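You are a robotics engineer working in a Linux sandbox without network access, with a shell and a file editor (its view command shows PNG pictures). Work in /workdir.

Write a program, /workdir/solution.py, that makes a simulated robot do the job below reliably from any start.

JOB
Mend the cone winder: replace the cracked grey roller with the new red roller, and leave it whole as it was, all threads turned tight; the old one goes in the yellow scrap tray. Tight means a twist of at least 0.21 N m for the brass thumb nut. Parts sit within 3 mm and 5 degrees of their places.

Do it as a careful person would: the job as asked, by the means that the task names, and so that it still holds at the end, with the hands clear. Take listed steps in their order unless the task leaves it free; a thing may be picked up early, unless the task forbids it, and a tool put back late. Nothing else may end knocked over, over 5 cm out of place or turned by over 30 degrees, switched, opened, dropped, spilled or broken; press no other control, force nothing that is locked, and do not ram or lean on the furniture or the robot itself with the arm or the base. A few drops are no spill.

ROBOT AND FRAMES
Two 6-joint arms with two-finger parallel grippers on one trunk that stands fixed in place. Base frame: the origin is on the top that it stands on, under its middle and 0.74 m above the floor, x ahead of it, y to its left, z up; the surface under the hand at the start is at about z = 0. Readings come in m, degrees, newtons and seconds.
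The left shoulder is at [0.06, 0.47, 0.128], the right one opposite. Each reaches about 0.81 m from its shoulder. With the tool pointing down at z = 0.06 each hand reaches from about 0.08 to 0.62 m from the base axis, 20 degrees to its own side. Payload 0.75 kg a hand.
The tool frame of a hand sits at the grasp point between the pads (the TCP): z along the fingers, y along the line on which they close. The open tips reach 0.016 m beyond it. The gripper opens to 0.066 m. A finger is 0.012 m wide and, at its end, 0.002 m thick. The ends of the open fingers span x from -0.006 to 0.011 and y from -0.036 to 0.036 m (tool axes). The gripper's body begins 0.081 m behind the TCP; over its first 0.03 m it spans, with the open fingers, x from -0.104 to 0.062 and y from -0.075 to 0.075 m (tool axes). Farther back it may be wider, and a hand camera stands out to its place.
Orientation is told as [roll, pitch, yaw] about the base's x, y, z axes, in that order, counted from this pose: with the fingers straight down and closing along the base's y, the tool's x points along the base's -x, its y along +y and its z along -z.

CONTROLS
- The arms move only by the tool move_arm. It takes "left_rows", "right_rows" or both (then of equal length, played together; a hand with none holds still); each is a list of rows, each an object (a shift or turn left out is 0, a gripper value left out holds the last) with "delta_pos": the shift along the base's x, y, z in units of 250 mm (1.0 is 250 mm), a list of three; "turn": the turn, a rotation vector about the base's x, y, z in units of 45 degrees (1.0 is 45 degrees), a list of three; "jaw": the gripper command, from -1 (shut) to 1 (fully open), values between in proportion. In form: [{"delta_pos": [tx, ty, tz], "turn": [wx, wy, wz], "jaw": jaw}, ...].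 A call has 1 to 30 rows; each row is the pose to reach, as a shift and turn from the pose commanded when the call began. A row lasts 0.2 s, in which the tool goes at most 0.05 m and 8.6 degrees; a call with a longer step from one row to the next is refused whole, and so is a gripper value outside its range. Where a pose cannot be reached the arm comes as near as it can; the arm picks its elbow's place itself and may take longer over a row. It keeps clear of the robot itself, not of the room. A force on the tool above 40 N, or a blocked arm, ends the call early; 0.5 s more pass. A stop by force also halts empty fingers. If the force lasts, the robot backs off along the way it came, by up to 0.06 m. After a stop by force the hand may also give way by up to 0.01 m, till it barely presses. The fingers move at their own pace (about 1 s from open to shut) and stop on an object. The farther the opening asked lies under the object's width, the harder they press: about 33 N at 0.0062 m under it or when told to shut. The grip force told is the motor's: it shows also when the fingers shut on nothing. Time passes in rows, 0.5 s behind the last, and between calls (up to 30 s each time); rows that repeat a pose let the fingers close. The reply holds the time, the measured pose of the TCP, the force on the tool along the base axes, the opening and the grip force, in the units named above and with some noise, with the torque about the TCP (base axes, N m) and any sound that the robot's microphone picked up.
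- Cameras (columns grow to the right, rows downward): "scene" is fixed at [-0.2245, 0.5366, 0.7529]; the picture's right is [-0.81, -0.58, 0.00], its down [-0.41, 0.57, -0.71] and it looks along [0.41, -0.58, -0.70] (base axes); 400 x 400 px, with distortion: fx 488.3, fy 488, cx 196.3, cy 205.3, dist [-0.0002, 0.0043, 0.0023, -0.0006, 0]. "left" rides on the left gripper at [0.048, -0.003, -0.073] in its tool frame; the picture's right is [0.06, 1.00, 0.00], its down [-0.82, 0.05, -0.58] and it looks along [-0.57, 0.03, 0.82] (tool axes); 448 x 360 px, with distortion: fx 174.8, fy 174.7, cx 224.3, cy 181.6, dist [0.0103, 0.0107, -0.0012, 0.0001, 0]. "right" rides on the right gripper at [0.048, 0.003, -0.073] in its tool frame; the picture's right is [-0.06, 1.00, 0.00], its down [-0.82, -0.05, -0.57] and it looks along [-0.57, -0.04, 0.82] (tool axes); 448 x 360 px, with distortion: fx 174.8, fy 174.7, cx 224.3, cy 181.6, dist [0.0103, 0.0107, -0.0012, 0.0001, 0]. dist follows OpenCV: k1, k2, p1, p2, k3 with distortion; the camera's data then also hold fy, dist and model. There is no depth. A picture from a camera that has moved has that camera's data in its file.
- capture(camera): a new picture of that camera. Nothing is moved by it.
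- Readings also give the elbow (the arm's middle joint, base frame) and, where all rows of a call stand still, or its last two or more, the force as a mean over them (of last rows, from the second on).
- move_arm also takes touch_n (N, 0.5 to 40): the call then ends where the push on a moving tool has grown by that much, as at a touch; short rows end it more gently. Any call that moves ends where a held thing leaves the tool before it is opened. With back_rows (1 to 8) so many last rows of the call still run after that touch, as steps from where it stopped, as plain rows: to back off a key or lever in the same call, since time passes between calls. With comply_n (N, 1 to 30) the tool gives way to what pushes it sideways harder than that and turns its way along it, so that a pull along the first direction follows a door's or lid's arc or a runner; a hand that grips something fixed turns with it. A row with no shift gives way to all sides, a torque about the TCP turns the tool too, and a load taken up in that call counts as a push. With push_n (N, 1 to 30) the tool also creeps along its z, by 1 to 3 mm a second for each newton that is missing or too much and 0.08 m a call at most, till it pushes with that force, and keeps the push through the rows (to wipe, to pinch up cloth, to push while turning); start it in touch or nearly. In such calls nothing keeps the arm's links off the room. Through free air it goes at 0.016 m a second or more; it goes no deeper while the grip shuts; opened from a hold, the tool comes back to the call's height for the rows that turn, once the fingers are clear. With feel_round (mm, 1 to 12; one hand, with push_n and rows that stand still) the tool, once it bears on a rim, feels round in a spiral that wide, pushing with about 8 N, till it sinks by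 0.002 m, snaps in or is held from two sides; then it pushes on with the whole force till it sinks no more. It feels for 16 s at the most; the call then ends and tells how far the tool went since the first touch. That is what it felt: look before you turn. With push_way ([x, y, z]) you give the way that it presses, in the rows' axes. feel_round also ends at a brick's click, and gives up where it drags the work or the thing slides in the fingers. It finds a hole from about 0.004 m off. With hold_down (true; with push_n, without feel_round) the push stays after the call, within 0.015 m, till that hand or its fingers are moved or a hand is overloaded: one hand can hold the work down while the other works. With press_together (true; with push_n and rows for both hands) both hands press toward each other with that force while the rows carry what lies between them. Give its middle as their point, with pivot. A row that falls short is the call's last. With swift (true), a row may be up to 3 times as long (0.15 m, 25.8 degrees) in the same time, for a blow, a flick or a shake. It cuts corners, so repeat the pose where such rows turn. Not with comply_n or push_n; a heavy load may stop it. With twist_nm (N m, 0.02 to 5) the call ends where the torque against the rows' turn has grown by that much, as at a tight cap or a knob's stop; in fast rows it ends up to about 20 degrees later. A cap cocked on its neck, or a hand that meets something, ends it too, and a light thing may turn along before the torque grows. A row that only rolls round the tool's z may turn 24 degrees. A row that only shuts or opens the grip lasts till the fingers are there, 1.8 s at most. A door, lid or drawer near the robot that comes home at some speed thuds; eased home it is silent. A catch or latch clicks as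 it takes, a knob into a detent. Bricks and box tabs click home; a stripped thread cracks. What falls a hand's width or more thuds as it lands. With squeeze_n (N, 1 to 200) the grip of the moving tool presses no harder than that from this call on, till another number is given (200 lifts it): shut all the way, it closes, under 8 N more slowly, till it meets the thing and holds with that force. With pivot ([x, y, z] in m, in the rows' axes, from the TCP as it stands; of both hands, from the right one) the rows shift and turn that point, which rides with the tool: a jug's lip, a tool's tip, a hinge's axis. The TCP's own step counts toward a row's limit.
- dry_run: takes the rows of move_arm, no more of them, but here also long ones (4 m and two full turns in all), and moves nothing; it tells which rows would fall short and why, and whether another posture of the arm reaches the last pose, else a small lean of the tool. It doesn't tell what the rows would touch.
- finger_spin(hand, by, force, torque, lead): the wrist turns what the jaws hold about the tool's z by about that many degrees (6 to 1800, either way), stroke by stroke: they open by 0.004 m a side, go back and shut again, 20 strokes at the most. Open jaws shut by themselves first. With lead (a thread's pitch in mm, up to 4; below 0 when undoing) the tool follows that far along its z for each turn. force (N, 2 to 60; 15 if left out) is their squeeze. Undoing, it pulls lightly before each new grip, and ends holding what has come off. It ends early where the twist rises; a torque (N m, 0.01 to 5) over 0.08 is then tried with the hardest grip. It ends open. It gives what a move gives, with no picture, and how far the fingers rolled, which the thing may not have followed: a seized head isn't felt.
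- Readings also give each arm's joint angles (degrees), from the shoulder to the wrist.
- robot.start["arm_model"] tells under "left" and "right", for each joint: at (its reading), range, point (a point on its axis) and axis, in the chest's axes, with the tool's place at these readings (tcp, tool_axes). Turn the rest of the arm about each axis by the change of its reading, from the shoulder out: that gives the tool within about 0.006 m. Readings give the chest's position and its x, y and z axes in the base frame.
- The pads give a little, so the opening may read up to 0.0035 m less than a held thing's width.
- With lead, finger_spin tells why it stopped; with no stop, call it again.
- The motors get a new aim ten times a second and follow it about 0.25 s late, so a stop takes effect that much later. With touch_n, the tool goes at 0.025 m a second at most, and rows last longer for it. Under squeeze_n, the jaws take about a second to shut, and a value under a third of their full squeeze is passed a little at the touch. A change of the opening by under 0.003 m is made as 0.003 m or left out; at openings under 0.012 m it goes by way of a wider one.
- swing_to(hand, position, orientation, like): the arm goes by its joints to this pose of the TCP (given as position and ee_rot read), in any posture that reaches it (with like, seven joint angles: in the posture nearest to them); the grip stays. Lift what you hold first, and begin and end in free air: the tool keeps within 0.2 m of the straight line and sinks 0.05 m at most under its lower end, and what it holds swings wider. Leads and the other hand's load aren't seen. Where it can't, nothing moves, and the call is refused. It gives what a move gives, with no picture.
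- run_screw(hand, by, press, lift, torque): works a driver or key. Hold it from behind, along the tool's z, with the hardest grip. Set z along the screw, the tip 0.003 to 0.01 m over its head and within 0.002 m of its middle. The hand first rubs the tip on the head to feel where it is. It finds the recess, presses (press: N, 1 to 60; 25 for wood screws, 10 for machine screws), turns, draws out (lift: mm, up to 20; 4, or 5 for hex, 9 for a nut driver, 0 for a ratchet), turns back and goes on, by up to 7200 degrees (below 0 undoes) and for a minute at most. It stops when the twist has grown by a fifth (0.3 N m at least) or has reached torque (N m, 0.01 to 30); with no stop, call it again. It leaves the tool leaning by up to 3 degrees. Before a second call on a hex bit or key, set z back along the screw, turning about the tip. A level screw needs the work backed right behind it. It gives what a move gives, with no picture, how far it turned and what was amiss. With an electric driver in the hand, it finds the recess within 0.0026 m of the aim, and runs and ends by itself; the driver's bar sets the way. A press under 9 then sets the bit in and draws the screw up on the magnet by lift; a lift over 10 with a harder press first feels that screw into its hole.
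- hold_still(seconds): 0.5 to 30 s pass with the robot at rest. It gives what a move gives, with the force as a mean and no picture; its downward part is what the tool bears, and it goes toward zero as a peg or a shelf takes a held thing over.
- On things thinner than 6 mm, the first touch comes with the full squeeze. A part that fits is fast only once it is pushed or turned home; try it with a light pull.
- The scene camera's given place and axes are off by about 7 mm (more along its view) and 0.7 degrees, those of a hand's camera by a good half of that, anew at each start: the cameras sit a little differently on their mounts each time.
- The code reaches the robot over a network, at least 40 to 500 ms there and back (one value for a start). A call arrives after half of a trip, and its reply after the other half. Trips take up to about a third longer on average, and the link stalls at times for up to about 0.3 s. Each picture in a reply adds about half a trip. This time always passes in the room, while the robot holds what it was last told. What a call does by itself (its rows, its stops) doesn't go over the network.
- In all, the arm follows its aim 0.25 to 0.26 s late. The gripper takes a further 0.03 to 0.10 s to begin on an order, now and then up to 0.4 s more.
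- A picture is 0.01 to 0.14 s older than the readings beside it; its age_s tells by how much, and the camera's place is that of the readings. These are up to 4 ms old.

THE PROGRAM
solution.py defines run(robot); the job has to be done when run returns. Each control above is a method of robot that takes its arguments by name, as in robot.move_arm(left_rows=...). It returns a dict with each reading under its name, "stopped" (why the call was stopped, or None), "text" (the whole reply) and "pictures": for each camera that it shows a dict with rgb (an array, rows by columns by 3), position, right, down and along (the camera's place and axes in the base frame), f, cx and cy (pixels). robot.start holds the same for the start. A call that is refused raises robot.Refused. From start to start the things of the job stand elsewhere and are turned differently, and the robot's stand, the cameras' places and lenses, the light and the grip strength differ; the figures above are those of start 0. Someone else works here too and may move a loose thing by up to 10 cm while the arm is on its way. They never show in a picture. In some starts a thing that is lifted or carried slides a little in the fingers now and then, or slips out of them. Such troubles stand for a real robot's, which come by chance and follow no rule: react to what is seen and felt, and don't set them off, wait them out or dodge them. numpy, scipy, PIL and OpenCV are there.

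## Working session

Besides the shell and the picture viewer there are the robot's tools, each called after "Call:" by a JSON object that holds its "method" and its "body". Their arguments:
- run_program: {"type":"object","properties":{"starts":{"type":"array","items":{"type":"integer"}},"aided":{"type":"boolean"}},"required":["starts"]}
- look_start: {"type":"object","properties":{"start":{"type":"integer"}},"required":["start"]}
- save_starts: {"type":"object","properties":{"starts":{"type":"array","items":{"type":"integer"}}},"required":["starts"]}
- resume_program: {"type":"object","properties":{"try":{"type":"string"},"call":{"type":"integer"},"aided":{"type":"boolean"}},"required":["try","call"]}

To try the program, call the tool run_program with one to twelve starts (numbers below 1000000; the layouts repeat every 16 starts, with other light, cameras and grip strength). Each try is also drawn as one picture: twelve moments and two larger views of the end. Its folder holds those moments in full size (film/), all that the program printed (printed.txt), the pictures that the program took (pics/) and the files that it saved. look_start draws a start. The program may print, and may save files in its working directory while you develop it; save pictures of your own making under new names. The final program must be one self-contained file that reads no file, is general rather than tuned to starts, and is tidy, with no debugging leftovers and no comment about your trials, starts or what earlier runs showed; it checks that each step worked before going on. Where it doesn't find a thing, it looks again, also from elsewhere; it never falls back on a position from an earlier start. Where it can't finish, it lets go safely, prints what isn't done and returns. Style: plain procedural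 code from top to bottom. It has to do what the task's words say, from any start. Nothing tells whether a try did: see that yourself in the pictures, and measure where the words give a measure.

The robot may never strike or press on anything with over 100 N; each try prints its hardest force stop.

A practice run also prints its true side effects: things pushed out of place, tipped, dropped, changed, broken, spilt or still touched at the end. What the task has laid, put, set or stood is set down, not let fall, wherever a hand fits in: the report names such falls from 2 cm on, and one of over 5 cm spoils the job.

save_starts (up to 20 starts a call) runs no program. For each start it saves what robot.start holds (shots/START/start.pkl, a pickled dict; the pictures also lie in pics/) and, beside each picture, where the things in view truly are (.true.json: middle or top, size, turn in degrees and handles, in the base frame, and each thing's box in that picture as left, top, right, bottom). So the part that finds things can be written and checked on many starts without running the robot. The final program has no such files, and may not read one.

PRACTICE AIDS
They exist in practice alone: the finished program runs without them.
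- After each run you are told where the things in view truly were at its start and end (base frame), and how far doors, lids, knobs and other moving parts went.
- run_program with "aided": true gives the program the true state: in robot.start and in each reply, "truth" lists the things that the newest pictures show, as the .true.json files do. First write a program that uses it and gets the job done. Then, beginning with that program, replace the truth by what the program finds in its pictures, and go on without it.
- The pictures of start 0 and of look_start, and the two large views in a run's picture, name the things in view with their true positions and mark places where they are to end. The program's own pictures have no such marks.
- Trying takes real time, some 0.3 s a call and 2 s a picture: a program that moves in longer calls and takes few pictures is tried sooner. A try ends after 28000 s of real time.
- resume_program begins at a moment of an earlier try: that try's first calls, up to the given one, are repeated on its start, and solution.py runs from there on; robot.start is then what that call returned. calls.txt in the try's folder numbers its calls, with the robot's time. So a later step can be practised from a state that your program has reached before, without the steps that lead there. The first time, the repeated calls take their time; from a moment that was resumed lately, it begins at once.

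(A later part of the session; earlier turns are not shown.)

```bash
cd /workdir; wc -l src/*.py; cat src/f_job.py
```

```text
   96 src/a_geom.py
  269 src/b_arm.py
  253 src/c_see.py
  160 src/d_model.py
   61 src/e_cal.py
  880 src/f_job.py
 1719 total
# ---------------------------------------------------------------- getting about

class Trouble(Exception):
    """A step did not work."""


def must(worked, why):
    if not worked:
        raise Trouble(why)


HAND_YAW = {"left": -90 * DEG, "right": 90 * DEG}  # keeps the gripper's long side off the far edge of the table
LOOKOUTS = {"right": [(0.18, -0.15), (0.19, -0.3), (0.33, -0.5), (0.18, -0.02)],
            "left": [(0.18, 0.24), (0.18, 0.08), (0.25, 0.33)]}
GATE = (0.19, -0.31)     # the way between the winder and the right arm's side of the table
SIDE = -0.42             # where that side begins
FAR, EDGE = 0.31, -0.34  # the hand keeps out of the corner beyond these, where the leaflet stands
KEEP_OUT = body(*[np.array([[x, EDGE, z], [0.6, EDGE, z], [0.6, 0.3, z], [x, 0.3, z]]) / MM
                  for x, z in ((FAR, 0), (FAR + 0.1, 0.27))])


def polar(arm, point):
    """A point's distance and bearing from the arm's shoulder."""
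    dx, dy = point[:2] - arm.points[0, :2]
    return np.hypot(dx, dy), np.arctan2(dy, dx)


def lean_to(arm, x, y, height=0.0):
    """How far the hand has to lean outward to get to a place with its elbow still well bent."""
    distance = polar(arm, np.array([x, y]))[0] + 0.7 * max(height - 0.15, 0)
    return np.interp(distance, [0.433, 0.66], [-10 * DEG, 38 * DEG])


def apart(a, b):
    return np.hypot(*(a[:2, 3] - b[:2, 3]))


def lowest(arm, pose):
    """The height of the fingertips, or of the underside of what they hold."""
    if arm.held:
        return apply(pose @ arm.grip, corners_of(*FORMS[arm.held].shape))[:, 2].min()
    return apply(pose, [0, 0, FINGER.tip])[2]


def holds(arm):
    return abs(arm.width - FORMS[arm.held].width) < 4 * MM


def check_hold(arm):
    must(not arm.held or holds(arm), "the %s slipped" % arm.held)


def move(arm, *goals, pace=0.03):
    arrived = travel(arm, goals, pace)
    check_hold(arm)
    must(arrived, "the %s arm was stopped: %s" % (arm.name, arm.reply["stopped"]))


def hand_points(width):
    """Points all over the two fingers and the gripper's body, in the tool's frame."""
    fingers = [ndimage.zoom(hull.reshape(2, 2, 2, 3), (4, 2.5, 1.5, 1), order=1) for hull in finger_hulls(width)]
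    gripper = np.mgrid[-104:66:11j, -75:75:9j, -80:-150:2j].reshape(3, -1).T * MM
    return np.r_[np.reshape(fingers, (-1, 3)), gripper]


def obstacles(job, arm, but=None):
    """The bodies of the winder and of the loose parts."""
    bodies = [] if arm.winder is None else placed(winder_bodies(job.fitted), arm.winder)
    for name, (kind, pose) in job.places.items():
        bodies += [] if name == but else placed(FORMS[kind].shape, pose)
    return bodies


def headroom(bodies, points, margin):
    """How far the points lie above the bodies, where they come within margin of them."""
    least = np.inf
    for each in bodies:
        rings = np.linspace(each.low, each.high, 2 + int(np.linalg.norm((each.high - each.low).mean(0)) / 0.025))
        for corners in np.hstack([rings[:-1], rings[1:]]):
            ring = footprint(corners) @ [1, 1j]
            sides = np.roll(ring, -1) - ring
            outside = -((points @ [1, 1j, 0] - ring[:, None]) * (np.abs(sides) / sides)[:, None]).imag
            least = min(least, points[outside.max(0) < margin, 2].min(initial=np.inf) - corners[:, 2].max())
    return least


def at_height(arm, pose, height):
    return raised(pose, height - lowest(arm, pose))


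def waypoints(arm, goal):
    """Closely spaced poses on the way to the goal."""
    stops = [arm.pose, goal]
    if arm.name == "right" and (arm.pose[1, 3] < SIDE) != (goal[1, 3] < SIDE):
        stops.insert(1, shift(*GATE, goal[2, 3]) @ down(HAND_YAW["right"]))
    for k in reversed(range(1, len(stops))):
        a, b = stops[k - 1:k + 1]
        if abs(yaw_of(a) - yaw_of(b)) > 150 * DEG:  # the wrist can't roll right round
            stops.insert(k, shift(*(a + b)[:3, 3] / 2) @ down((yaw_of(a) + yaw_of(b)) / 2))
    poses = stops[:1]
    for a, b in zip(stops, stops[1:]):
        way = gap(a, b)
        count = int(max(np.hypot(*way[:2]) / 0.02, np.linalg.norm(way[3:]) / (12 * DEG))) + 1
        poses += [moved(a, way * (k + 1) / count) for k in range(count)]
    return poses


def go_over(job, arm, goal):
    """Goes to the goal, or above it where it lies low; a part is carried no higher than it has to be."""
    poses, bodies = waypoints(arm, goal), obstacles(job, arm)
    points = hand_points(max(arm.width, (arm.jaw + 1) * OPEN / 2))[::2]
    if arm.held:
        points = np.r_[points, apply(arm.grip, corners_of(*FORMS[arm.held].shape))[::2]]
    ends = [lowest(arm, arm.pose), lowest(arm, goal)]
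    needs = [0.012 - headroom(bodies, apply(at_height(arm, pose, 0), points), 0.02) for pose in poses]
    needs = np.maximum(ndimage.maximum_filter1d(needs, 3), 0.03 if arm.held else max(0.1, min(ends)))
    needs[[0, -1]] = np.maximum(needs[[0, -1]], ends)
    steps = np.arange(len(poses))
    heights = (needs - 0.02 * np.abs(steps - steps[:, None])).max(1)
    if heights[0] > ends[0] + 5 * MM:
        move(arm, at_height(arm, arm.pose, heights[0]), pace=0.015)
    move(arm, *[at_height(arm, pose, height) for pose, height in zip(poses[1:], heights[1:])])


def look_down(job, arm, x, y, height=0.22):
    """A picture from above a place, or from as near as the leaflet and the robot itself allow."""
    if x > FAR - 0.04 and y > EDGE - 0.12:
        x, y = (x, EDGE - 0.12) if y < EDGE else (FAR - 0.04, y)
    x = max(x, np.interp(abs(y), [0.1, 0.2, 0.3, 0.38], [0.15, 0.06, 0.06, 0.21]))
    go_over(job, arm, shift(x, y, height) @ down(HAND_YAW[arm.name], lean_to(arm, x, y, height)))
    return capture(arm)


def retire(job, arm):
    x, y = (0.25, 0.35) if arm.name == "left" else (0.24, -0.39)
    go_over(job, arm, shift(x, y, 0.24) @ down(HAND_YAW[arm.name] / 2))


# ---------------------------------------------------------------- finding the winder

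UNKNOWN = np.r_[[20 * MM] * 2, 15 * MM, [4 * DEG] * 2, 6 * DEG]    # how far a thing may lie from a guess
LOOSE = np.r_[[8 * MM] * 2, 4 * MM, [1.5 * DEG] * 2, 6 * DEG]
TILTED = np.r_[[8 * MM] * 2, 4 * MM, [10 * DEG] * 2, 6 * DEG]
RESTING = np.r_[[8 * MM] * 2, 0.8 * MM, [1 * DEG] * 2, 6 * DEG]
KNOWN = np.r_[[3 * MM] * 2, 1.5 * MM, [0.3 * DEG] * 2, 1 * DEG]
SEATED = np.r_[[0.7 * MM] * 2, 5 * MM, [1 * DEG] * 2, 2 * DEG]
CAUGHT = np.r_[[2.5 * MM] * 2, 5 * MM, [8 * DEG] * 3]
IN_HAND = np.r_[4 * MM, 0.5 * MM, 1.5 * MM, 0.5 * DEG, 1.5 * DEG, 0.5 * DEG]
SLID = np.r_[10 * MM, 2 * MM, 6 * MM, 0.5 * DEG, 1.5 * DEG, 0.5 * DEG]
ASKEW = np.r_[6 * MM, 1 * MM, 6 * MM, 8 * DEG, 12 * DEG, 1 * DEG]


def level(pose, height=0.0):
    return flat(*pose[:2, 3], yaw_of(pose), height)


def blind(arm, view, margin=2):
    return hidden(view, [(FORMS[arm.held].shape, view.tool @ arm.grip)] if arm.held else [], margin)


def is_good(found, count, share=0.6):
    """Whether that share of a fit's edges match, and that many of them; fewer do where the share is higher."""
    return found.share > share and merit(found) >= share * count


def merit(found):
    return found.share * found.count


def best(fits):
    return max(fits, key=merit)


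def find(view, bodies, mask, near, radius, period, sigma, ignored=0):
    """The fits of a thing at this pose and all round it; ignored pixels start no fit."""
    cell = 4 * MM if np.abs(bodies[-1].low).max() > 0.065 else 2 * MM
    yaws = np.arange(0, max(period, DEG), 5 * DEG)
    return [fit(view, bodies, pose, sigma, mask, (10, 7, 5, 3, 2, 2) if cell > 3 * MM else (5, 3, 2, 2))
            for pose in [near] + search(view, bodies, mask | ignored, near[:3, 3], radius, yaws, cell, 5)]


def find_winder(job, arm, sigma):
    for x, y in LOOKOUTS[arm.name][::3] * 2 if arm.name == "right" else [(0.18, 0.08), (0.2, 0.15)] * 2:
        view = look_down(job, arm, x, y, 0.25)
        found = best(find(view, winder_bodies(job.fitted), blind(arm, view, 6), flat(x, y), 0.3, ONE_WAY, sigma))
        if is_good(found, 80):
            arm.winder = level(found.pose)
            return
    raise Trouble("the winder is not to be seen")


def see_grip(arm, view):
    """Measures how the part in the hand sits; False if it isn't made out."""
    check_hold(arm)
    each, mask, guess = FORMS[arm.held], hidden(view, margin=1), view.tool @ arm.grip
    found = fit(view, each.shape, guess, IN_HAND, mask, (5, 3, 2, 2))
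    if not is_good(found, 35, 0.75):
        wide = best(fit(view, each.shape, guess, sigma, mask, (16, 12, 8, 5, 3, 3, 2, 2), each.hold)
                    for sigma in (SLID, ASKEW))
        found = wide if merit(wide) > 1.3 * merit(found) else found
    seen = is_good(found, 35) or is_good(found, 130, 0.45)
    if seen:
        arm.grip = inverse(view.tool) @ found.pose
    return seen


def look(job, arm):
    """Measures the winder, and how the part in the hand sits, in one picture."""
    view = capture(arm)
    if arm.held:  # on the winder it may be too hidden
        must(see_grip(arm, view) or arm.tied, "the %s is not to be seen in the hand" % arm.held)
    bodies, mask = winder_bodies(job.fitted), blind(arm, view)
    found = fit(view, bodies, level(arm.winder), KNOWN, mask, (5, 3, 2, 2))
    if not is_good(found, 60):
        found = best([found, fit(view, bodies, level(arm.winder), LOOSE, mask, (14, 10, 7, 5, 3, 2, 2))])
    must(is_good(found, 70, 0.48), "the winder is not where it was")
    arm.winder = found.pose
    return view


def seat_offset(job, arm, name, lifts, sigmas=(SEATED,)):
    """How far a part is seen from its place on the winder, at about one of these lifts; None if it isn't there."""
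    view = look(job, arm)
    mask = hidden(view, [(winder_bodies(job.fitted, name), arm.winder)])
    seat = arm.winder @ PARTS[name].seat
    found = best(fit(view, FORMS[name].shape, raised(seat, lift), sigma, mask, (7, 5, 3, 2, 2))
                 for lift, sigma in product(lifts, sigmas))
    return gap(seat, found.pose) if is_good(found, 20) else None


# Looks that calibrate an arm: outward from the pin, sideways, height, roll, lean and opening.
SURVEY = [(-0.06, 0, 0.19, 0, -12, 0.066), (-0.1, 0, 0.13, 0, 0, 0.05), (-0.09, -0.03, 0.175, 35, 0, 0.04),
          (-0.02, 0, 0.18, -45, 0, 0.066), (0.02, 0, 0.185, -85, 0, 0.05), (0, 0, 0.185, -110, -15, 0.066),
          (-0.05, 0, 0.22, -30, 10, 0.033), (-0.02, 0, 0.18, 0, 25, 0.066)]


def survey(job, arm):
    """Calibrates the arm on the winder, seen from several sides; False if the looks don't agree."""
    views, fits, fingers = [], [], None
    side = 1 if arm.name == "right" else -1
    for out, across, height, roll, lean, width in SURVEY:
        distance, bearing = polar(arm, arm.winder[:3, 3])
        reach = 0.52 + 0.2 * np.sin(min(lean, 20) * DEG) - 0.7 * (height - 0.13)
        goal = flat(*arm.points[0, :2], bearing) @ shift(min(distance + out, reach), side * across, height)
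        arm.jaw = 2 * width / OPEN - 1
        if height > arm.pose[2, 3] + 0.03:
            move(arm, raised(arm.pose, 0.03))
        move(arm, goal @ down(side * roll * DEG, lean * DEG))
        view = capture(arm)
        found = fit(view, winder_bodies(job.fitted, reach=3), arm.winder, UNKNOWN / min(1 + len(views), 4),
                    hidden(view, margin=3), (14, 9, 5, 3, 2, 2))
        if not is_good(found, 60):
            continue
        views.append(view)
        fits.append(found)
        if len(views) in (1, 4, 7):
            fingers = fit_fingers(arm, views)
        arm.winder, misfits = calibrate(arm, views, fits, fingers)
    return len(views) >= 6 and misfits[1:].max() < 8


# ---------------------------------------------------------------- things on the table

# Where the parts that come off are best put down, the room that each needs, and what it takes up along x and y.
SPOTS = {"far nut": (0.3, -0.485, 0.04, 0.016, 0.016), "near nut": (0.355, -0.485, 0.035, 0.016, 0.016),
         "bar": (0.3, -0.625, 0.07, 0.06, 0.016), "core": (0.395, -0.56, 0.06, 0.024, 0.024),
         "turning": (0.5, -0.62, 0.085, 0, 0)}
DECKS = np.array([2, 14, 32]) * MM  # the heights of the table or what lies flat on it, the base and the crank wheel


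def choose_spots(job, arm):
    """Picks bare patches of table on the right arm's side: one for each part, and one to right a fallen part on."""
    cell = 4 * MM
    xs, ys = np.arange(0.1, 0.65, cell), np.arange(-0.8, -0.3, cell)
    gx, gy = np.meshgrid(xs, ys, indexing="ij")
    distance = np.hypot(gx - arm.points[0, 0], gy - arm.points[0, 1])
    wanted = (distance > 0.2) & (distance < 0.48) & (gx > 0.22) & (gy < SIDE - 0.035)
    bare = np.zeros(gx.shape, np.uint8)
    for x, y in [(0.32, -0.45), (0.4, -0.58)]:
        view = look_down(job, arm, x, y)
        pixels = plane_pixels(view, xs, ys, 0.0)
        light = np.log(cv2.GaussianBlur(sample(view.image, pixels), (0, 0), 0.8) + 10)
        hue, seen = light - light.mean(2, keepdims=True), is_free(hidden(view, margin=4), pixels)
        usual = np.median(hue[seen & wanted], axis=0)
        bare |= seen & (np.linalg.norm(hue - usual, axis=2) < 0.5 * np.linalg.norm(usual) + 0.02)
    for name, (x, y, needs, half_x, half_y) in SPOTS.items():
        room = cv2.distanceTransform(bare, cv2.DIST_L2, 5) * cell
        if name == "turning":  # the hand leans far over toward +y
            room = np.minimum(room, np.roll(room, -int(0.12 / cell), axis=1))
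        cost = np.hypot(gx - x, gy - y) + 20 * np.maximum(needs - room, 0) + 9 * ~wanted
        i, j = np.unravel_index(cost.argmin(), cost.shape)
        must(room[i, j] > 0.03, "there is no room on the table")
        job.spots[name] = flat(xs[i], ys[j], 0 if half_x > half_y else HAND_YAW["right"])
        bare[(np.abs(gx - xs[i]) < half_x) & (np.abs(gy - ys[j]) < half_y)] = 0


def find_tray(job, arm):
    for x, y in LOOKOUTS[arm.name] * 2:
        view = look_down(job, arm, x, y)
        found = best(find(view, TRAY, blind(arm, view, 3), flat(x, y), 0.22, np.pi / 2, LOOSE))
        if is_good(found, 50, 0.5):
            return found.pose
    raise Trouble("the tray is not to be seen")


def off_deck(arm, pose):
    """How far a loose part is seen from resting on the table, the winder's base or its crank wheel."""
    x, y, z = apply(inverse(arm.winder), pose[:3, 3])
    off_base, off_wheel = max(abs(x + 0.028) - 0.109, abs(y) - 0.064), np.hypot(x + 0.073, y) - 0.052
    under = [off_base > 0, off_base < 0.008 and off_wheel > 0, off_wheel < 0.02]
    return np.abs(z - DECKS[under]).min()


def is_vacant(job, arm, name, pose):
    """Whether a place lies within reach, and clear of the leaflet, the robot's pole and the other parts."""
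    x, y = pose[:2, 3]
    return ((x < FAR or y < EDGE) and np.hypot(x, y) > 0.06 and polar(arm, pose[:3, 3])[0] < 0.66
            and all(apart(pose, at) > 0.02 for other, (_, at) in job.places.items() if other != name))
< truncated lines 327-521 >
... name, spot)


# ---------------------------------------------------------------- parts on the winder

def on_winder(arm, name, grip, lift=0.0, yaw=0.0, aside=(0, 0)):
    """The tool's pose that has a part, held so, this far over its place on the winder."""
    return arm.winder @ PARTS[name].seat @ flat(*aside, yaw, lift) @ inverse(grip)


def over_seat(arm):
    """The held part's pose, seen from its place on the winder."""
    return inverse(arm.winder @ PARTS[arm.held].seat) @ arm.pose @ arm.grip


def lift_of(arm):
    return over_seat(arm)[2, 3]


def way_in(arm, name):
    """The grip on a part on the winder and its yaw; the left hand has to lean to reach that far."""
    if arm.name == "right":
        return grip_on(name), 0.0
    seat = arm.winder @ PARTS[name].seat
    return grip_on(name, max(lean_to(arm, *seat[:2, 3]), 0)), polar(arm, seat[:3, 3])[1] - yaw_of(seat)


def come_down_to(job, arm, name):
    """Brings the open fingers round a part that sits on the winder."""
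    (grip, yaw), lift = way_in(arm, name), job.fitted[name]
    arm.jaw = 1.0
    go_over(job, arm, on_winder(arm, name, grip, lift, yaw))
    look(job, arm)
    arm.jaw = 2 * opening_for(name) / OPEN - 1
    move(arm, on_winder(arm, name, grip, lift + 0.03, yaw))
    look(job, arm)
    must(slide(arm, on_winder(arm, name, grip, lift, yaw), PAD), "the hand did not get down to the %s" % name)


def is_held_well(arm):
    """Whether the held part is upright in the fingers, and they have it by its middle."""
    return -arm.grip[2, 2] > np.cos(10 * DEG) and abs(arm.grip[0, 3]) < 0.018


def draw_off(job, arm):
    """Notes where the held part sits, and lifts it straight up until it is clear of the winder; False if it sticks."""
    name = arm.held
    if name in job.fitted:
        job.centres[name] = np.clip(over_seat(arm)[:2, 3], -1.5 * MM, 1.5 * MM)
    tip, stride, pulls = (STUD_TOP, 3, 1) if "nut" in name else (PIN_TOP, 8, 3)
    goal = at_height(arm, arm.pose, (tip + 8) * MM)
    went = any(holds(arm) and slide(arm, goal, foot(arm), stride * MM, 7) for _ in range(pulls))
    check_hold(arm)
    if went:
        arm.tied = False
        job.fitted.pop(name, None)
        look(job, arm)
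    return went


def take_off(job, arm, name):
    come_down_to(job, arm, name)
    grip, yaw = way_in(arm, name)
    goal = on_winder(arm, name, grip, job.fitted[name], yaw)
    must(settle(arm, goal, PAD, 0.5 * MM), "the hand did not get round the %s" % name)
    shut_on(arm, name, inverse(arm.pose) @ goal @ grip)
    arm.tied = True
    look(job, arm)
    must(draw_off(job, arm), "the %s sticks" % name)


TRIES = np.array([(0, 0), (0, 0), (0, 0), (0, -1), (1, 0), (0, 1), (-1, 0), (0, 0), (1, 1), (-1, -1), (1, -1),
                  (-1, 1), (2, 0), (0, 2), (-2, 0), (0, -2)]) * 0.7 * MM


def pass_tip(job, arm, tip, centre):
    """Lowers the held part over a tip; where it is blocked, it allows for the hand's drift and tries round about."""
    name, drift = arm.held, np.zeros(2)
    entry = tip - PARTS[name].seat[2, 3]
    if lift_of(arm) < entry - 2.5 * MM:
        return
    for aside in centre + TRIES:
        if lift_of(arm) < entry + 2 * MM:
            dip(arm, lift_of(arm) - entry - 4 * MM)
        else:
            slide(arm, on_winder(arm, name, arm.grip, entry + 4 * MM, 0, centre), foot(arm))
        look(job, arm)
        must(is_held_well(arm), "the %s has shifted in the fingers" % name)
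        settle(arm, on_winder(arm, name, arm.grip, entry + 3 * MM, 0, aside - drift), foot(arm), 0.3 * MM)
        arm.tied = True
        dip(arm, lift_of(arm) - entry + 7 * MM)
        drift = np.clip(drift + 0.4 * (over_seat(arm)[:2, 3] - aside), -1.5 * MM, 1.5 * MM)
        look(job, arm)
        if lift_of(arm) < entry - 2.8 * MM:
            return
    raise Trouble("the %s does not go on" % name)


def put_on(job, arm):
    """Lowers the held part onto its place, a nut onto the start of its thread, and lets go."""
    name = arm.held
    rest, centre = FREE if "nut" in name else 0.0, job.centres.get(name, job.centres["core"])
    go_over(job, arm, on_winder(arm, name, arm.grip))
    look(job, arm)
    if rest:
        move(arm, on_winder(arm, name, arm.grip, 0.022), pace=0.02)
    for tip in PARTS[name].tips:
        pass_tip(job, arm, tip, centre)
    for _ in range(2 if rest else 4):
        if lift_of(arm) > rest + 1 * MM:
            goal = on_winder(arm, name, arm.grip, rest - 4 * MM, 0, centre)
            slide(arm, goal, foot(arm), (3 if rest else 6) * MM, 6)
            look(job, arm)
    must(lift_of(arm) < 8 * MM, "the %s does not go down" % name)
    let_go(arm, 0.009 if rest else 0.016)
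    job.fitted[name] = rest


def check_seat(job, arm, name):
    if lowest(arm, arm.pose) < PARTS[name].seat[2, 3] + FORMS[name].hold:
        slide(arm, raised(arm.pose, 0.02), PAD, 0.01)
    offset = seat_offset(job, arm, name, [0.0])
    must(offset is not None and np.linalg.norm(offset[:3]) < 2.5 * MM, "the %s does not sit in its place" % name)


# ---------------------------------------------------------------- the thumb nuts

SWING = 45 * DEG     # the open fingers clear the roller's pin within this roll to either side
FACET = 45 * DEG     # the turn from one of a nut's flats to the next
STEP = 0.23 * MM     # what a stroke from side to side lifts a nut
FREE = 5.5 * MM      # the length of the thread
TIGHT = 0.38         # the wrist's torque, its own friction included, at a nut that is well over 0.21 N m


def grip_nut(job, arm, name, yaw):
    grip = grip_on(name)
    goal = on_winder(arm, name, grip, job.fitted[name], yaw)
    must(settle(arm, goal, PAD, 0.8 * MM, 2.5 * MM, 6), "the hand is held up at the %s" % name)
    shut_on(arm, name, inverse(arm.pose) @ goal @ grip, 200)
    arm.tied = True


def roll(arm, by, **options):
    """Turns the hand about its own axis, counter-clockwise from above, the other joints slack."""
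    q = arm.q.copy()
    q[5] += by * np.sign(forward(arm, q)[1][5, 5])
    return step_to(arm, q, **options)


def unscrew(job, arm, name):
    """Turns a nut counter-clockwise, stroke by stroke, and from the end of its thread on tries to lift it."""
    come_down_to(job, arm, name)
    for stroke in range(46):
        if job.fitted[name] == FREE and stroke % 9 == 0:
            grip_nut(job, arm, name, 0.0)
            look(job, arm)
            if draw_off(job, arm):
                return
            let_go(arm, 0.009)
        grip_nut(job, arm, name, -SWING)
        must(roll(arm, 2 * SWING), "the %s does not turn" % name)
        job.fitted[name] = min(job.fitted[name] + STEP, FREE)
        let_go(arm, 0.009)
        if stroke % 5 == 0:
            look(job, arm)
    raise Trouble("the %s does not come off" % name)


def run_down(job, arm, name):
    """Turns a nut clockwise, stroke by stroke, until it meets the bar; gives the hand's yaw there."""
    for stroke in range(1, 40):
        grip_nut(job, arm, name, SWING)
        free = roll(arm, -2 * SWING, twist_nm=0.25)
        yaw = yaw_of(over_seat(arm))
        let_go(arm, 0.009)
        job.fitted[name] = max(job.fitted[name] - STEP, 0)
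        if stroke % 4 == 0 or not free:
            offset = seat_offset(job, arm, name, [job.fitted[name]])
            must(offset is not None, "the %s is not on its stud" % name)
            job.fitted[name] = np.clip(offset[2], 0, FREE)
            if not free and offset[2] < 1.2 * MM:
                return yaw
    raise Trouble("the %s does not run down" % name)


def tighten(job, arm, name, yaw):
    """Turns a nut on by its flats, in small steps, until two readings in a row show it tight; gives their torque."""
    job.fitted[name] = 0.0
    for _ in range(4):
        grip_nut(job, arm, name, yaw % FACET)
        torques = [0.0]
        while len(torques) < 14 and min(torques[-2:]) < TIGHT:
            goal = on_winder(arm, name, grip_on(name), 0, yaw_of(over_seat(arm)) - 2.5 * DEG)
            must(nudge(arm, goal, PAD, 0), "the hand is held up at the %s" % name)
            torques.append(arm.reply[arm.name + "_ft_torque"][2])
        yaw = yaw_of(over_seat(arm))
        let_go(arm, 0.009)
        if min(torques[-2:]) >= TIGHT:
            return np.mean(torques[-2:])
        look(job, arm)
    raise Trouble("the %s does not get tight" % name)


# ---------------------------------------------------------------- the steps of the job

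def prepare(job, arm, name):
    """Moves the other arm out of the way, finds the winder and calibrates this arm on it."""
    retire(job, job.left if arm is job.right else job.right)
    if arm is job.right:
        go_over(job, arm, shift(0.2, -0.2, 0.26) @ down(0))
    find_winder(job, arm, UNKNOWN)
    must(survey(job, arm), "the %s arm's looks at the winder don't agree" % arm.name)
    arm.jaw = 1.0
    if arm is job.right:
        find_spare(job, arm, "red roller")
        choose_spots(job, arm)


def fetch(job, arm, name):
    """Gets the part into the hand from wherever it is; one that has fallen over and goes back on is righted."""
    if not arm.held and name in job.fitted:
        (unscrew if "nut" in name else take_off)(job, arm, name)
    for _ in range(7):
        ready = arm.held == name and see_grip(arm, capture(arm)) and is_held_well(arm)
        if ready or arm.held and name == "grey roller":
            job.unsure.discard(name)
            return
        if arm.held:
            lay_on_turning_spot(job, arm, name)
        take_from_table(job, arm, name)
    raise Trouble("the %s does not stand upright" % name)


def park(job, arm, name):
    fetch(job, arm, name)
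    set_down(job, arm, name, job.spots[name])
    check_place(job, arm, name)


def in_tray(arm, tray):
    """The held part's spot in the middle of the tray, turned so that the hand leans across its arm."""
    yaw = polar(arm, tray[:3, 3])[1] + 90 * DEG - yaw_of(inverse(arm.grip))
    return flat(*tray[:2, 3], yaw, 4 * MM)


def lies_in(job, arm, name, tray):
    """Whether the part shows in the tray, standing or lying."""
    arm.jaw = 1.0
    view = look_down(job, arm, *tray[:2, 3], 0.13)
    return filled_share(view, TRAY_INSIDE, tray, hidden(view), of_hue(view, PARTS[name].hue)) > 0.015


def scrap(job, arm, name):
    tray = find_tray(job, arm)
    if name not in job.places or not lies_in(job, arm, name, tray):
        fetch(job, arm, name)
        job.spots[name] = in_tray(arm, tray)
        go_over(job, arm, job.spots[name] @ inverse(arm.grip))
        view = capture(arm)
        found = fit(view, TRAY, level(tray), UNKNOWN / 2, blind(arm, view), (12, 8, 5, 3, 2, 2))
        must(is_good(found, 50, 0.5), "the tray is not where it was")
        set_down(job, arm, name, in_tray(arm, found.pose))
        must(lies_in(job, arm, name, found.pose), "the %s is not in the tray" % name)
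    retire(job, arm)


def refit(job, arm, name):
    if arm.held or job.fitted.get(name) != 0:
        fetch(job, arm, name)
        put_on(job, arm)
    check_seat(job, arm, name)


def screw_on(job, arm, name):
    if name in job.fitted:
        come_down_to(job, arm, name)
    else:
        fetch(job, arm, name)
        put_on(job, arm)
    torque = tighten(job, arm, name, run_down(job, arm, name))
    nudge(arm, on_winder(arm, name, grip_on(name)), PAD, 0)
    check_seat(job, arm, name)
    print("The %s is tight: the wrist read %.2f N m." % (name, torque))


def recover(job, arm, name):
    """Frees the hand from the winder, and looks where the winder is now and whether the part is on it."""
    job.unsure.add(name)
    if arm.held and not holds(arm):
        job.places[name] = name, level(arm.pose)
        let_go(arm)
    if arm.tied and ("nut" in name and name in job.fitted or not draw_off(job, arm)):
        let_go(arm, 0.009)
    if apart(arm.pose, arm.winder) > 0.15 and name not in job.fitted:
        return
    grip, yaw = way_in(arm, name)
    go_over(job, arm, on_winder(arm, name, grip, 0, yaw))
    try:
        look(job, arm)
    except Trouble:
        find_winder(job, arm, LOOSE)
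        go_over(job, arm, on_winder(arm, name, grip, 0, yaw))
    if not arm.held:
        set_jaw(arm, OPEN)
        tips = PARTS[name].tips - PARTS[name].seat[2, 3]
        offset = seat_offset(job, arm, name, [0.0, FREE, *tips[tips < 0.03]], (SEATED, CAUGHT))
        job.fitted.pop(name, None)
        job.places.setdefault(name, (name, level(arm.pose)))
        if offset is not None:
            del job.places[name]
            job.fitted[name] = np.clip(offset[2], 0, FREE) if "nut" in name else offset[2] * (offset[2] > 2 * MM)


def give_up(job, arm, name):
    """Leaves what the hand holds on the winder or sets it down, and takes the hand away."""
    for _ in range(3):
        try:
            if arm.held and holds(arm) and not arm.tied:
                set_down(job, arm, name, job.spots[name if arm is job.left else "turning"])
            if arm.held:
                let_go(arm, 0.009)
            retire(job, arm)
            return
        except (Trouble, arm.robot.Refused) as trouble:
            print("The hand is not clear yet: %s." % trouble)


STEPS = [
    ("calibrate the right arm", prepare, "right", None),
    ("take off the cone core", park, "right", "core"),
    ("unscrew the far nut", park, "right", "far nut"),
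    ("unscrew the near nut", park, "right", "near nut"),
    ("take off the bar", park, "right", "bar"),
    ("calibrate the left arm", prepare, "left", None),
    ("put the grey roller in the tray", scrap, "left", "grey roller"),
    ("fit the red roller", refit, "right", "red roller"),
    ("put the bar back", refit, "right", "bar"),
    ("screw the far nut tight", screw_on, "right", "far nut"),
    ("screw the near nut tight", screw_on, "right", "near nut"),
    ("put the cone core back", refit, "right", "core"),
    ("take the hand away", lambda job, arm, name: retire(job, arm), "right", None),
]


def carry_out(job, step, arm, name):
    for attempt in range(6):
        try:
            if attempt and name:
                recover(job, arm, name)
            step(job, arm, name)
            return True
        except (Trouble, arm.robot.Refused) as trouble:
            print("Trouble: %s." % trouble)
    give_up(job, arm, name)
    return False


def run(robot):
    # What is known of the parts: the lifts of those on the winder, where over their seats they were seen to sit, the
    # forms and poses of the loose ones, where each is to be put down, and which may not stand upright.
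    job = SimpleNamespace(left=make_arm(robot, "left"), right=make_arm(robot, "right"),
                          fitted={name: 0.0 for name in PARTS if name != "red roller"}, centres={}, places={},
                          spots={}, unsure={"red roller"})
    for done, (_, step, side, name) in enumerate(STEPS):
        if not carry_out(job, step, getattr(job, side), name):
            print("Not done: %s." % "; ".join(text for text, *_ in STEPS[done:]))
            return
    print("The winder is mended.")
```

```bash
cd /workdir; cat runs/062_start45/printed.txt | tail -30; tail -40 runs/062_start45/trace.txt | cut -c1-220
```

```text
  55   !! move_arm t=131.6 stopped=stopped in row 12 (right hand): the held thing left the tool; the commanded pose is now the measured one stopped in
  55   XX go_over: the core slipped
Trouble: the core slipped.
  86    XX locate: the core is not to be seen within reach
Trouble: the core is not to be seen within reach.
 122    XX locate: the core is not to be seen within reach
Trouble: the core is not to be seen within reach.
 158    XX locate: the core is not to be seen within reach
Trouble: the core is not to be seen within reach.
 194    XX locate: the core is not to be seen within reach
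Trouble: the core is not to be seen within reach.
 230    XX locate: the core is not to be seen within reach
Trouble: the core is not to be seen within reach.
Not done: take off the cone core; unscrew the far nut; unscrew the near nut; take off the bar; calibrate the left arm; put the grey roller in the tray; fit the red roller; put the bar back; screw the far nut tight; screw the near nut tight; put the cone core back; take the hand away.
cpu 49.4 calls 231 pics 69
 164     loose  none, best ['f1326 0.48/46 [ 214 -295   12]', 'f1325 0.48/57 [ 187 -319   19]']
 167    loose lying core [ 270 -251   -1] 28 f1373 0.95/40; lying core [ 269 -251    1] 28 f1391 0.88/37 
 167    close_in ['core']
 169     loose lying core [ 268 -251   -1] 29 f1433 0.99/97; lying core [ 268 -251   -1] 29 f1432 0.99/97 
 169     no reach
 169    close_in ['core']
 171     loose  none, best ['f1477 0.44/21 [  37 -390    2]', 'f1476 0.38/20 [  49 -391    2]']
 173    loose lying core [ 270 -251    0] 28 f1517 0.90/38; lying core [ 270 -251   -1] 28 f1499 0.88/37 
 175    loose lying core [ 269 -253   -4] 29 f1553 0.90/55; lying core [ 269 -251   -1] 28 f1571 0.69/44 
 177    loose lying core [ 124 -534    3] -132 f1597 0.50/53 
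 177    close_in ['core']
 179     loose lying core [ 121 -535    4] -131 f1613 0.53/40; lying core [ 121 -535    4] -131 f1612 0.53/40 
 191     no reach
 194    loose  none, best ['f1646 0.65/34 [342  11   4]', 'f1645 0.53/39 [341 -11   2]']
 194    XX locate: the core is not to be seen within reach
 194 recover ['core']
 196  look f1678 1.00/292 W [186.9 -154.5 0.3 | 0.2 -0.2 -90.0]
 198  look f1679 1.00/292 W [186.9 -154.5 0.2 | 0.2 -0.2 -90.0]
 198  seat core f1685 0.14/29 False
 198 park ['core']
 198  take_from_table ['core']
 198   locate ['core']
 198    close_in ['core']
 200     loose  none, best ['f1715 0.49/46 [ 213 -293   12]', 'f1711 0.48/58 [ 187 -319   19]']
 203    loose lying core [ 270 -251   -1] 28 f1759 0.97/39; lying core [ 269 -251    0] 28 f1777 0.87/34 
 203    close_in ['core']
 205     loose lying core [ 268 -251   -1] 29 f1819 0.99/97; lying core [ 268 -251   -1] 29 f1818 0.99/97 
 205     no reach
 207    loose lying core [ 270 -251   -1] 28 f1867 0.95/40; lying core [ 270 -251    0] 28 f1885 0.90/38 
 207    close_in ['core']
 209     loose  none, best ['f1916 0.36/13 [  35 -360    2]', 'f1917 0.23/15 [  52 -390   -1]']
 211    loose lying core [ 269 -253   -4] 29 f1939 0.94/60; lying core [ 269 -251   -1] 28 f1957 0.69/44 
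 213    loose lying core [ 122 -534    1] -132 f1984 0.50/50; lying core [ 130 -526    0] 39 f1985 0.46/45 
 213    close_in ['core']
 215     loose lying core [ 120 -535    2] -131 f1999 0.55/41; lying core [ 120 -535    2] -131 f1998 0.54/40 
 227     no reach
 230    loose  none, best ['f2032 0.62/33 [342  11   4]', 'f2031 0.53/34 [343   1   0]']
 230    XX locate: the core is not to be seen within reach
 230 give_up ['core']
 230  retire 
```

```bash
cd /workdir; sed -n 320,525p src/f_job.py
```

```text
def fits_on_decks(arm, view, each, mask, near, radius, ignored):
    """A form's fits on each surface near a place."""
    fits = []
    for deck in DECKS[:3 if apart(near, arm.winder) < radius + 0.14 else 1]:
        area = (raised(near, deck - near[2, 3]), radius)
        if deck > DECKS[0] and radius > 0.12:
            area = (arm.winder @ shift(-0.028, 0, deck), 0.12)
        fits += find(view, each.shape, mask, *area, each.period, LOOSE, ignored)
    return fits


def fit_leaning(view, shape, mask, rough):
    """The fit of a part that leans on an edge, in a list, if it is clearly better than its rough upright fit."""
    pivot, tilts = shift(0, 0, 0.015), np.arange(-36, 37, 12) * DEG
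    starts = [rough.pose @ pivot @ twist([0, 0, 0, *tilt, 0]) @ inverse(pivot) for tilt in product(tilts, tilts)]
    found = best(fit(view, shape, start, TILTED, mask, (7, 5, 3, 3, 2, 2), pivot[2, 3]) for start in starts)
    return [found] if found.share > rough.share + 0.15 else []


def see_loose(job, arm, view, name, near, radius, share, count):
    """The forms and poses in which a part shows near a place, with that share of its edges; the likeliest first."""
    mask = hidden(view, [(winder_bodies(job.fitted)[:-len(BASE)], arm.winder)])
    hued = of_hue(view, PARTS[name].hue)
    ignored = 1 - cv2.dilate(np.uint8(hued), np.ones((9, 9)))
    falls = PARTS[name].falls if name in job.unsure else []
    may_lean = name in job.unsure and radius < 0.12 and apart(near, job.spots["turning"]) > 0.04
    sightings = []
    for kind, seen in [(name, view), *product(falls, (view, silhouette(view)))]:
        fits = fits_on_decks(arm, seen, FORMS[kind], mask, near, radius, ignored)
        if may_lean and seen is view and kind in (name, "upturned nut") and 0.35 < best(fits).share < 0.8:
            fits += fit_leaning(view, FORMS[kind].shape, mask, best(fits))
        for found in fits:
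            filled, off = filled_share(view, FORMS[kind].shape, found.pose, mask, hued), off_deck(arm, found.pose)
            if (is_good(found, count, share) and (filled > 0.25 or is_good(found, 55, 0.55)) and off < 0.014
                    and is_vacant(job, arm, name, found.pose)):
                sightings.append((found.share + 0.5 * np.log(found.count) + 0.3 * filled - 12 * off, kind, found.pose))
    return [sighting[1:] for sighting in sorted(sightings, key=lambda sighting: -sighting[0])]


def find_spare(job, arm, name):
    for x, y in LOOKOUTS[arm.name][1:] + LOOKOUTS[arm.name]:
        sightings = see_loose(job, arm, look_down(job, arm, x, y, 0.2), name, flat(x, y), 0.22, 0.5, 20)
        if sightings:
            job.places[name] = sightings[0]
            return
    raise Trouble("the %s is not to be seen" % name)


def opening_for(kind):
    return FORMS[kind].width + (0.02 if "core" in kind else 0.016)


def squared(kind, pose, yaw):
    """A form's pose between fingers that close on it at this yaw: they leave it only its tilt about their line."""
    hold, tilt = FORMS[kind].hold, np.arcsin(pose[:2, 2] @ [np.cos(yaw), np.sin(yaw)])
    rot = turn([0, 0, yaw]) @ turn([0, tilt if abs(tilt) > 5 * DEG else 0, 0])
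    return frame(rot, apply(pose, [0, 0, hold])) @ shift(0, 0, -hold)


def reach_for(job, arm, name, kind, pose):
    """The tool's pose that takes a loose part from above with room for the hand; None if there is none."""
    each, usual = FORMS[kind], HAND_YAW[arm.name]
    middle = usual * 2 / 3  # of the yaws that the wrist reaches all over this side
    turns = np.r_[wrap(yaw_of(pose) - middle, np.pi)]
    if each.period == ROUND:
        downhill = wrap(np.arctan2(pose[1, 2], pose[0, 2]) - middle, np.pi)
        turns = np.arange(-90, 90, 15) * DEG if pose[2, 2] > np.cos(15 * DEG) else np.r_[downhill]
    bodies, points = obstacles(job, arm, name) + [KEEP_OUT], hand_points(opening_for(kind))
    alongs = [0, 0.036, -0.036] if kind == "bar" else [0]
    for along, margin, lean in product(alongs, (4 * MM, 0), np.r_[0, 15, -15, 30, -28, 40] * DEG):
        x, y, z = apply(pose, [along, 0, each.hold])
        for yaw in sorted(middle + turns, key=lambda yaw: abs(yaw - usual)):
            goal = flat(x, y, yaw, z - each.hold) @ inverse(grip_on(kind, lean))
            if headroom(bodies, apply(goal, points), margin) > -4 * MM and reaches(arm, raised(goal, 0.09), goal):
                return goal
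    return None


def close_in(job, arm, name, pose):
    """Comes down over a place, looking closer and closer; gives the form and pose of the part there, or None."""
    arm.jaw = 1.0
    view = look_down(job, arm, *pose[:2, 3], 0.13)
    for above, share, count in [(0.06, 0.5, 15), (0.03, 0.55, 22), (None, 0.6, 25)]:
        sightings = see_loose(job, arm, view, name, pose, 0.024, share, count)
        if not sightings or above is None:
            return sightings[0] if sightings else None
        kind, pose = sightings[0]
        goal = reach_for(job, arm, name, kind, pose)
        if goal is None:
            return None
        arm.jaw = 2 * opening_for(kind) / OPEN - 1
        if apart(goal, arm.pose) > 0.01 or np.linalg.norm(gap(goal, arm.pose)[3:]) > 14 * DEG:
            go_over(job, arm, goal)
        move(arm, raised(goal, above))
        view = capture(arm)


def locate(job, arm, name):
    """Looks for a loose part where it was last, then from all over this arm's side, and ends close above it."""
    last = job.places[name][1]
    sighting, tried = close_in(job, arm, name, last), []
    lookouts = sorted(LOOKOUTS[arm.name] + [tuple(last[:2, 3])], key=lambda at: np.hypot(*(at - last[:2, 3])))
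    while lookouts and not sighting:
        x, y = lookouts.pop(0)
        arm.jaw = 1.0
        for _, pose in see_loose(job, arm, look_down(job, arm, x, y, 0.2), name, flat(x, y), 0.22, 0.4, 10)[:4]:
            if not sighting and all(apart(pose, other) > 0.02 for other in tried):
                tried.append(pose)
                sighting = close_in(job, arm, name, pose)
    must(sighting, "the %s is not to be seen within reach" % name)
    job.places[name] = sighting
    return sighting


# ---------------------------------------------------------------- taking and setting down

TURNING_LEAN = -40 * DEG  # a quarter turn from this lean keeps the gripper off the table


def shut_on(arm, kind, grip, squeeze=25):
    before = arm.width
    set_jaw(arm, 0, squeeze_n=squeeze)
    if abs(arm.width - FORMS[kind].width) > 3 * MM:
        set_jaw(arm, before)
        raise Trouble("the fingers missed the %s" % kind)
    arm.held, arm.grip = kind, grip


def let_go(arm, margin=0.016):
    set_jaw(arm, FORMS[arm.held].width + margin)
    arm.held, arm.tied = None, False


def foot(arm):
    return arm.grip[:3, 3]


def lean_of(arm):
    """How far the hand leans when the part in it rests as it did."""
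    return -np.arcsin(arm.grip[0, 2])


def refind(view, kind, pose, sigma):
    """The better fit of a form on the table near this pose, by its edges or by its silhouette."""
    shape, mask = FORMS[kind].shape, hidden(view)
    fits = [fit(seen, shape, pose, sigma, mask, (8, 5, 3, 2, 2)) for seen in (view, silhouette(view))]
    return max(fits, key=lambda found: found.share)


def take_from_table(job, arm, name):
    """Takes a loose part from above; one that lies ready on the turning spot is taken with the hand leaning."""
    kind, pose = locate(job, arm, name)
    spot, goal = job.spots["turning"], reach_for(job, arm, name, kind, pose)
    must(goal is not None, "there is no room for the fingers beside the %s" % name)
    pose = squared(kind, pose, yaw_of(pose if FORMS[kind].period == ONE_WAY else goal))
    if kind != name and apart(pose, spot) < 0.025 and abs(yaw_of(pose) - yaw_of(spot)) < 20 * DEG:
        move(arm, raised(pose @ inverse(grip_on(kind, TURNING_LEAN)), 0.025))
        found = refind(capture(arm), kind, pose, RESTING)
        must(is_good(found, 15, 0.4), "the %s is not where it was" % name)
        pose = level(found.pose, found.pose[2, 3])
        goal = pose @ inverse(grip_on(kind, TURNING_LEAN))
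    must(slide(arm, goal, PAD) and settle(arm, goal, PAD, height=1 * MM), "the hand did not get down to the %s" % name)
    shut_on(arm, kind, inverse(arm.pose) @ pose)
    arm.grip[1, 3] = 0
    del job.places[name]
    move(arm, raised(arm.pose, 0.02), pace=0.01)


def set_down(job, arm, name, spot):
    """Lowers the held part onto a spot until it rests there, lets go and draws back."""
    go_over(job, arm, spot @ inverse(arm.grip))
    move(arm, raised(spot, 0.02) @ inverse(arm.grip), pace=0.02)
    see_grip(arm, capture(arm))
    move(arm, raised(spot, 0.008) @ inverse(arm.grip), pace=0.005)
    slide(arm, raised(spot, -10 * MM) @ inverse(arm.grip), foot(arm), 3.5 * MM, 2.5)
    job.places[name] = arm.held, level(arm.pose @ arm.grip, spot[2, 3])
    let_go(arm)
    move(arm, raised(arm.pose, 0.035), pace=0.01)


def check_place(job, arm, name):
    kind, pose = job.places[name]
    found = refind(capture(arm), kind, pose, LOOSE)
    must(is_good(found, 30, 0.45), "the %s is not where it was put" % name)
    job.places[name] = kind, found.pose


def lay_on_turning_spot(job, arm, name):
    """Lays a fallen part ready for turning or, where the hand has taken it leaning, gives it a quarter turn."""
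    spot = job.spots["turning"]
    if arm.held != name and abs(lean_of(arm) - TURNING_LEAN) < 6 * DEG:
        spot = spot @ frame(turn([0, -np.pi / 2, 0]), (0, 0, -corners_of(*FORMS[arm.held].shape)[:, 0].min()))
    set_down(job, arm, name, spot)


# ---------------------------------------------------------------- parts on the winder

def on_winder(arm, name, grip, lift=0.0, yaw=0.0, aside=(0, 0)):
    """The tool's pose that has a part, held so, this far over its place on the winder."""
    return arm.winder @ PARTS[name].seat @ flat(*aside, yaw, lift) @ inverse(grip)


def over_seat(arm):
    """The held part's pose, seen from its place on the winder."""
    return inverse(arm.winder @ PARTS[arm.held].seat) @ arm.pose @ arm.grip
```

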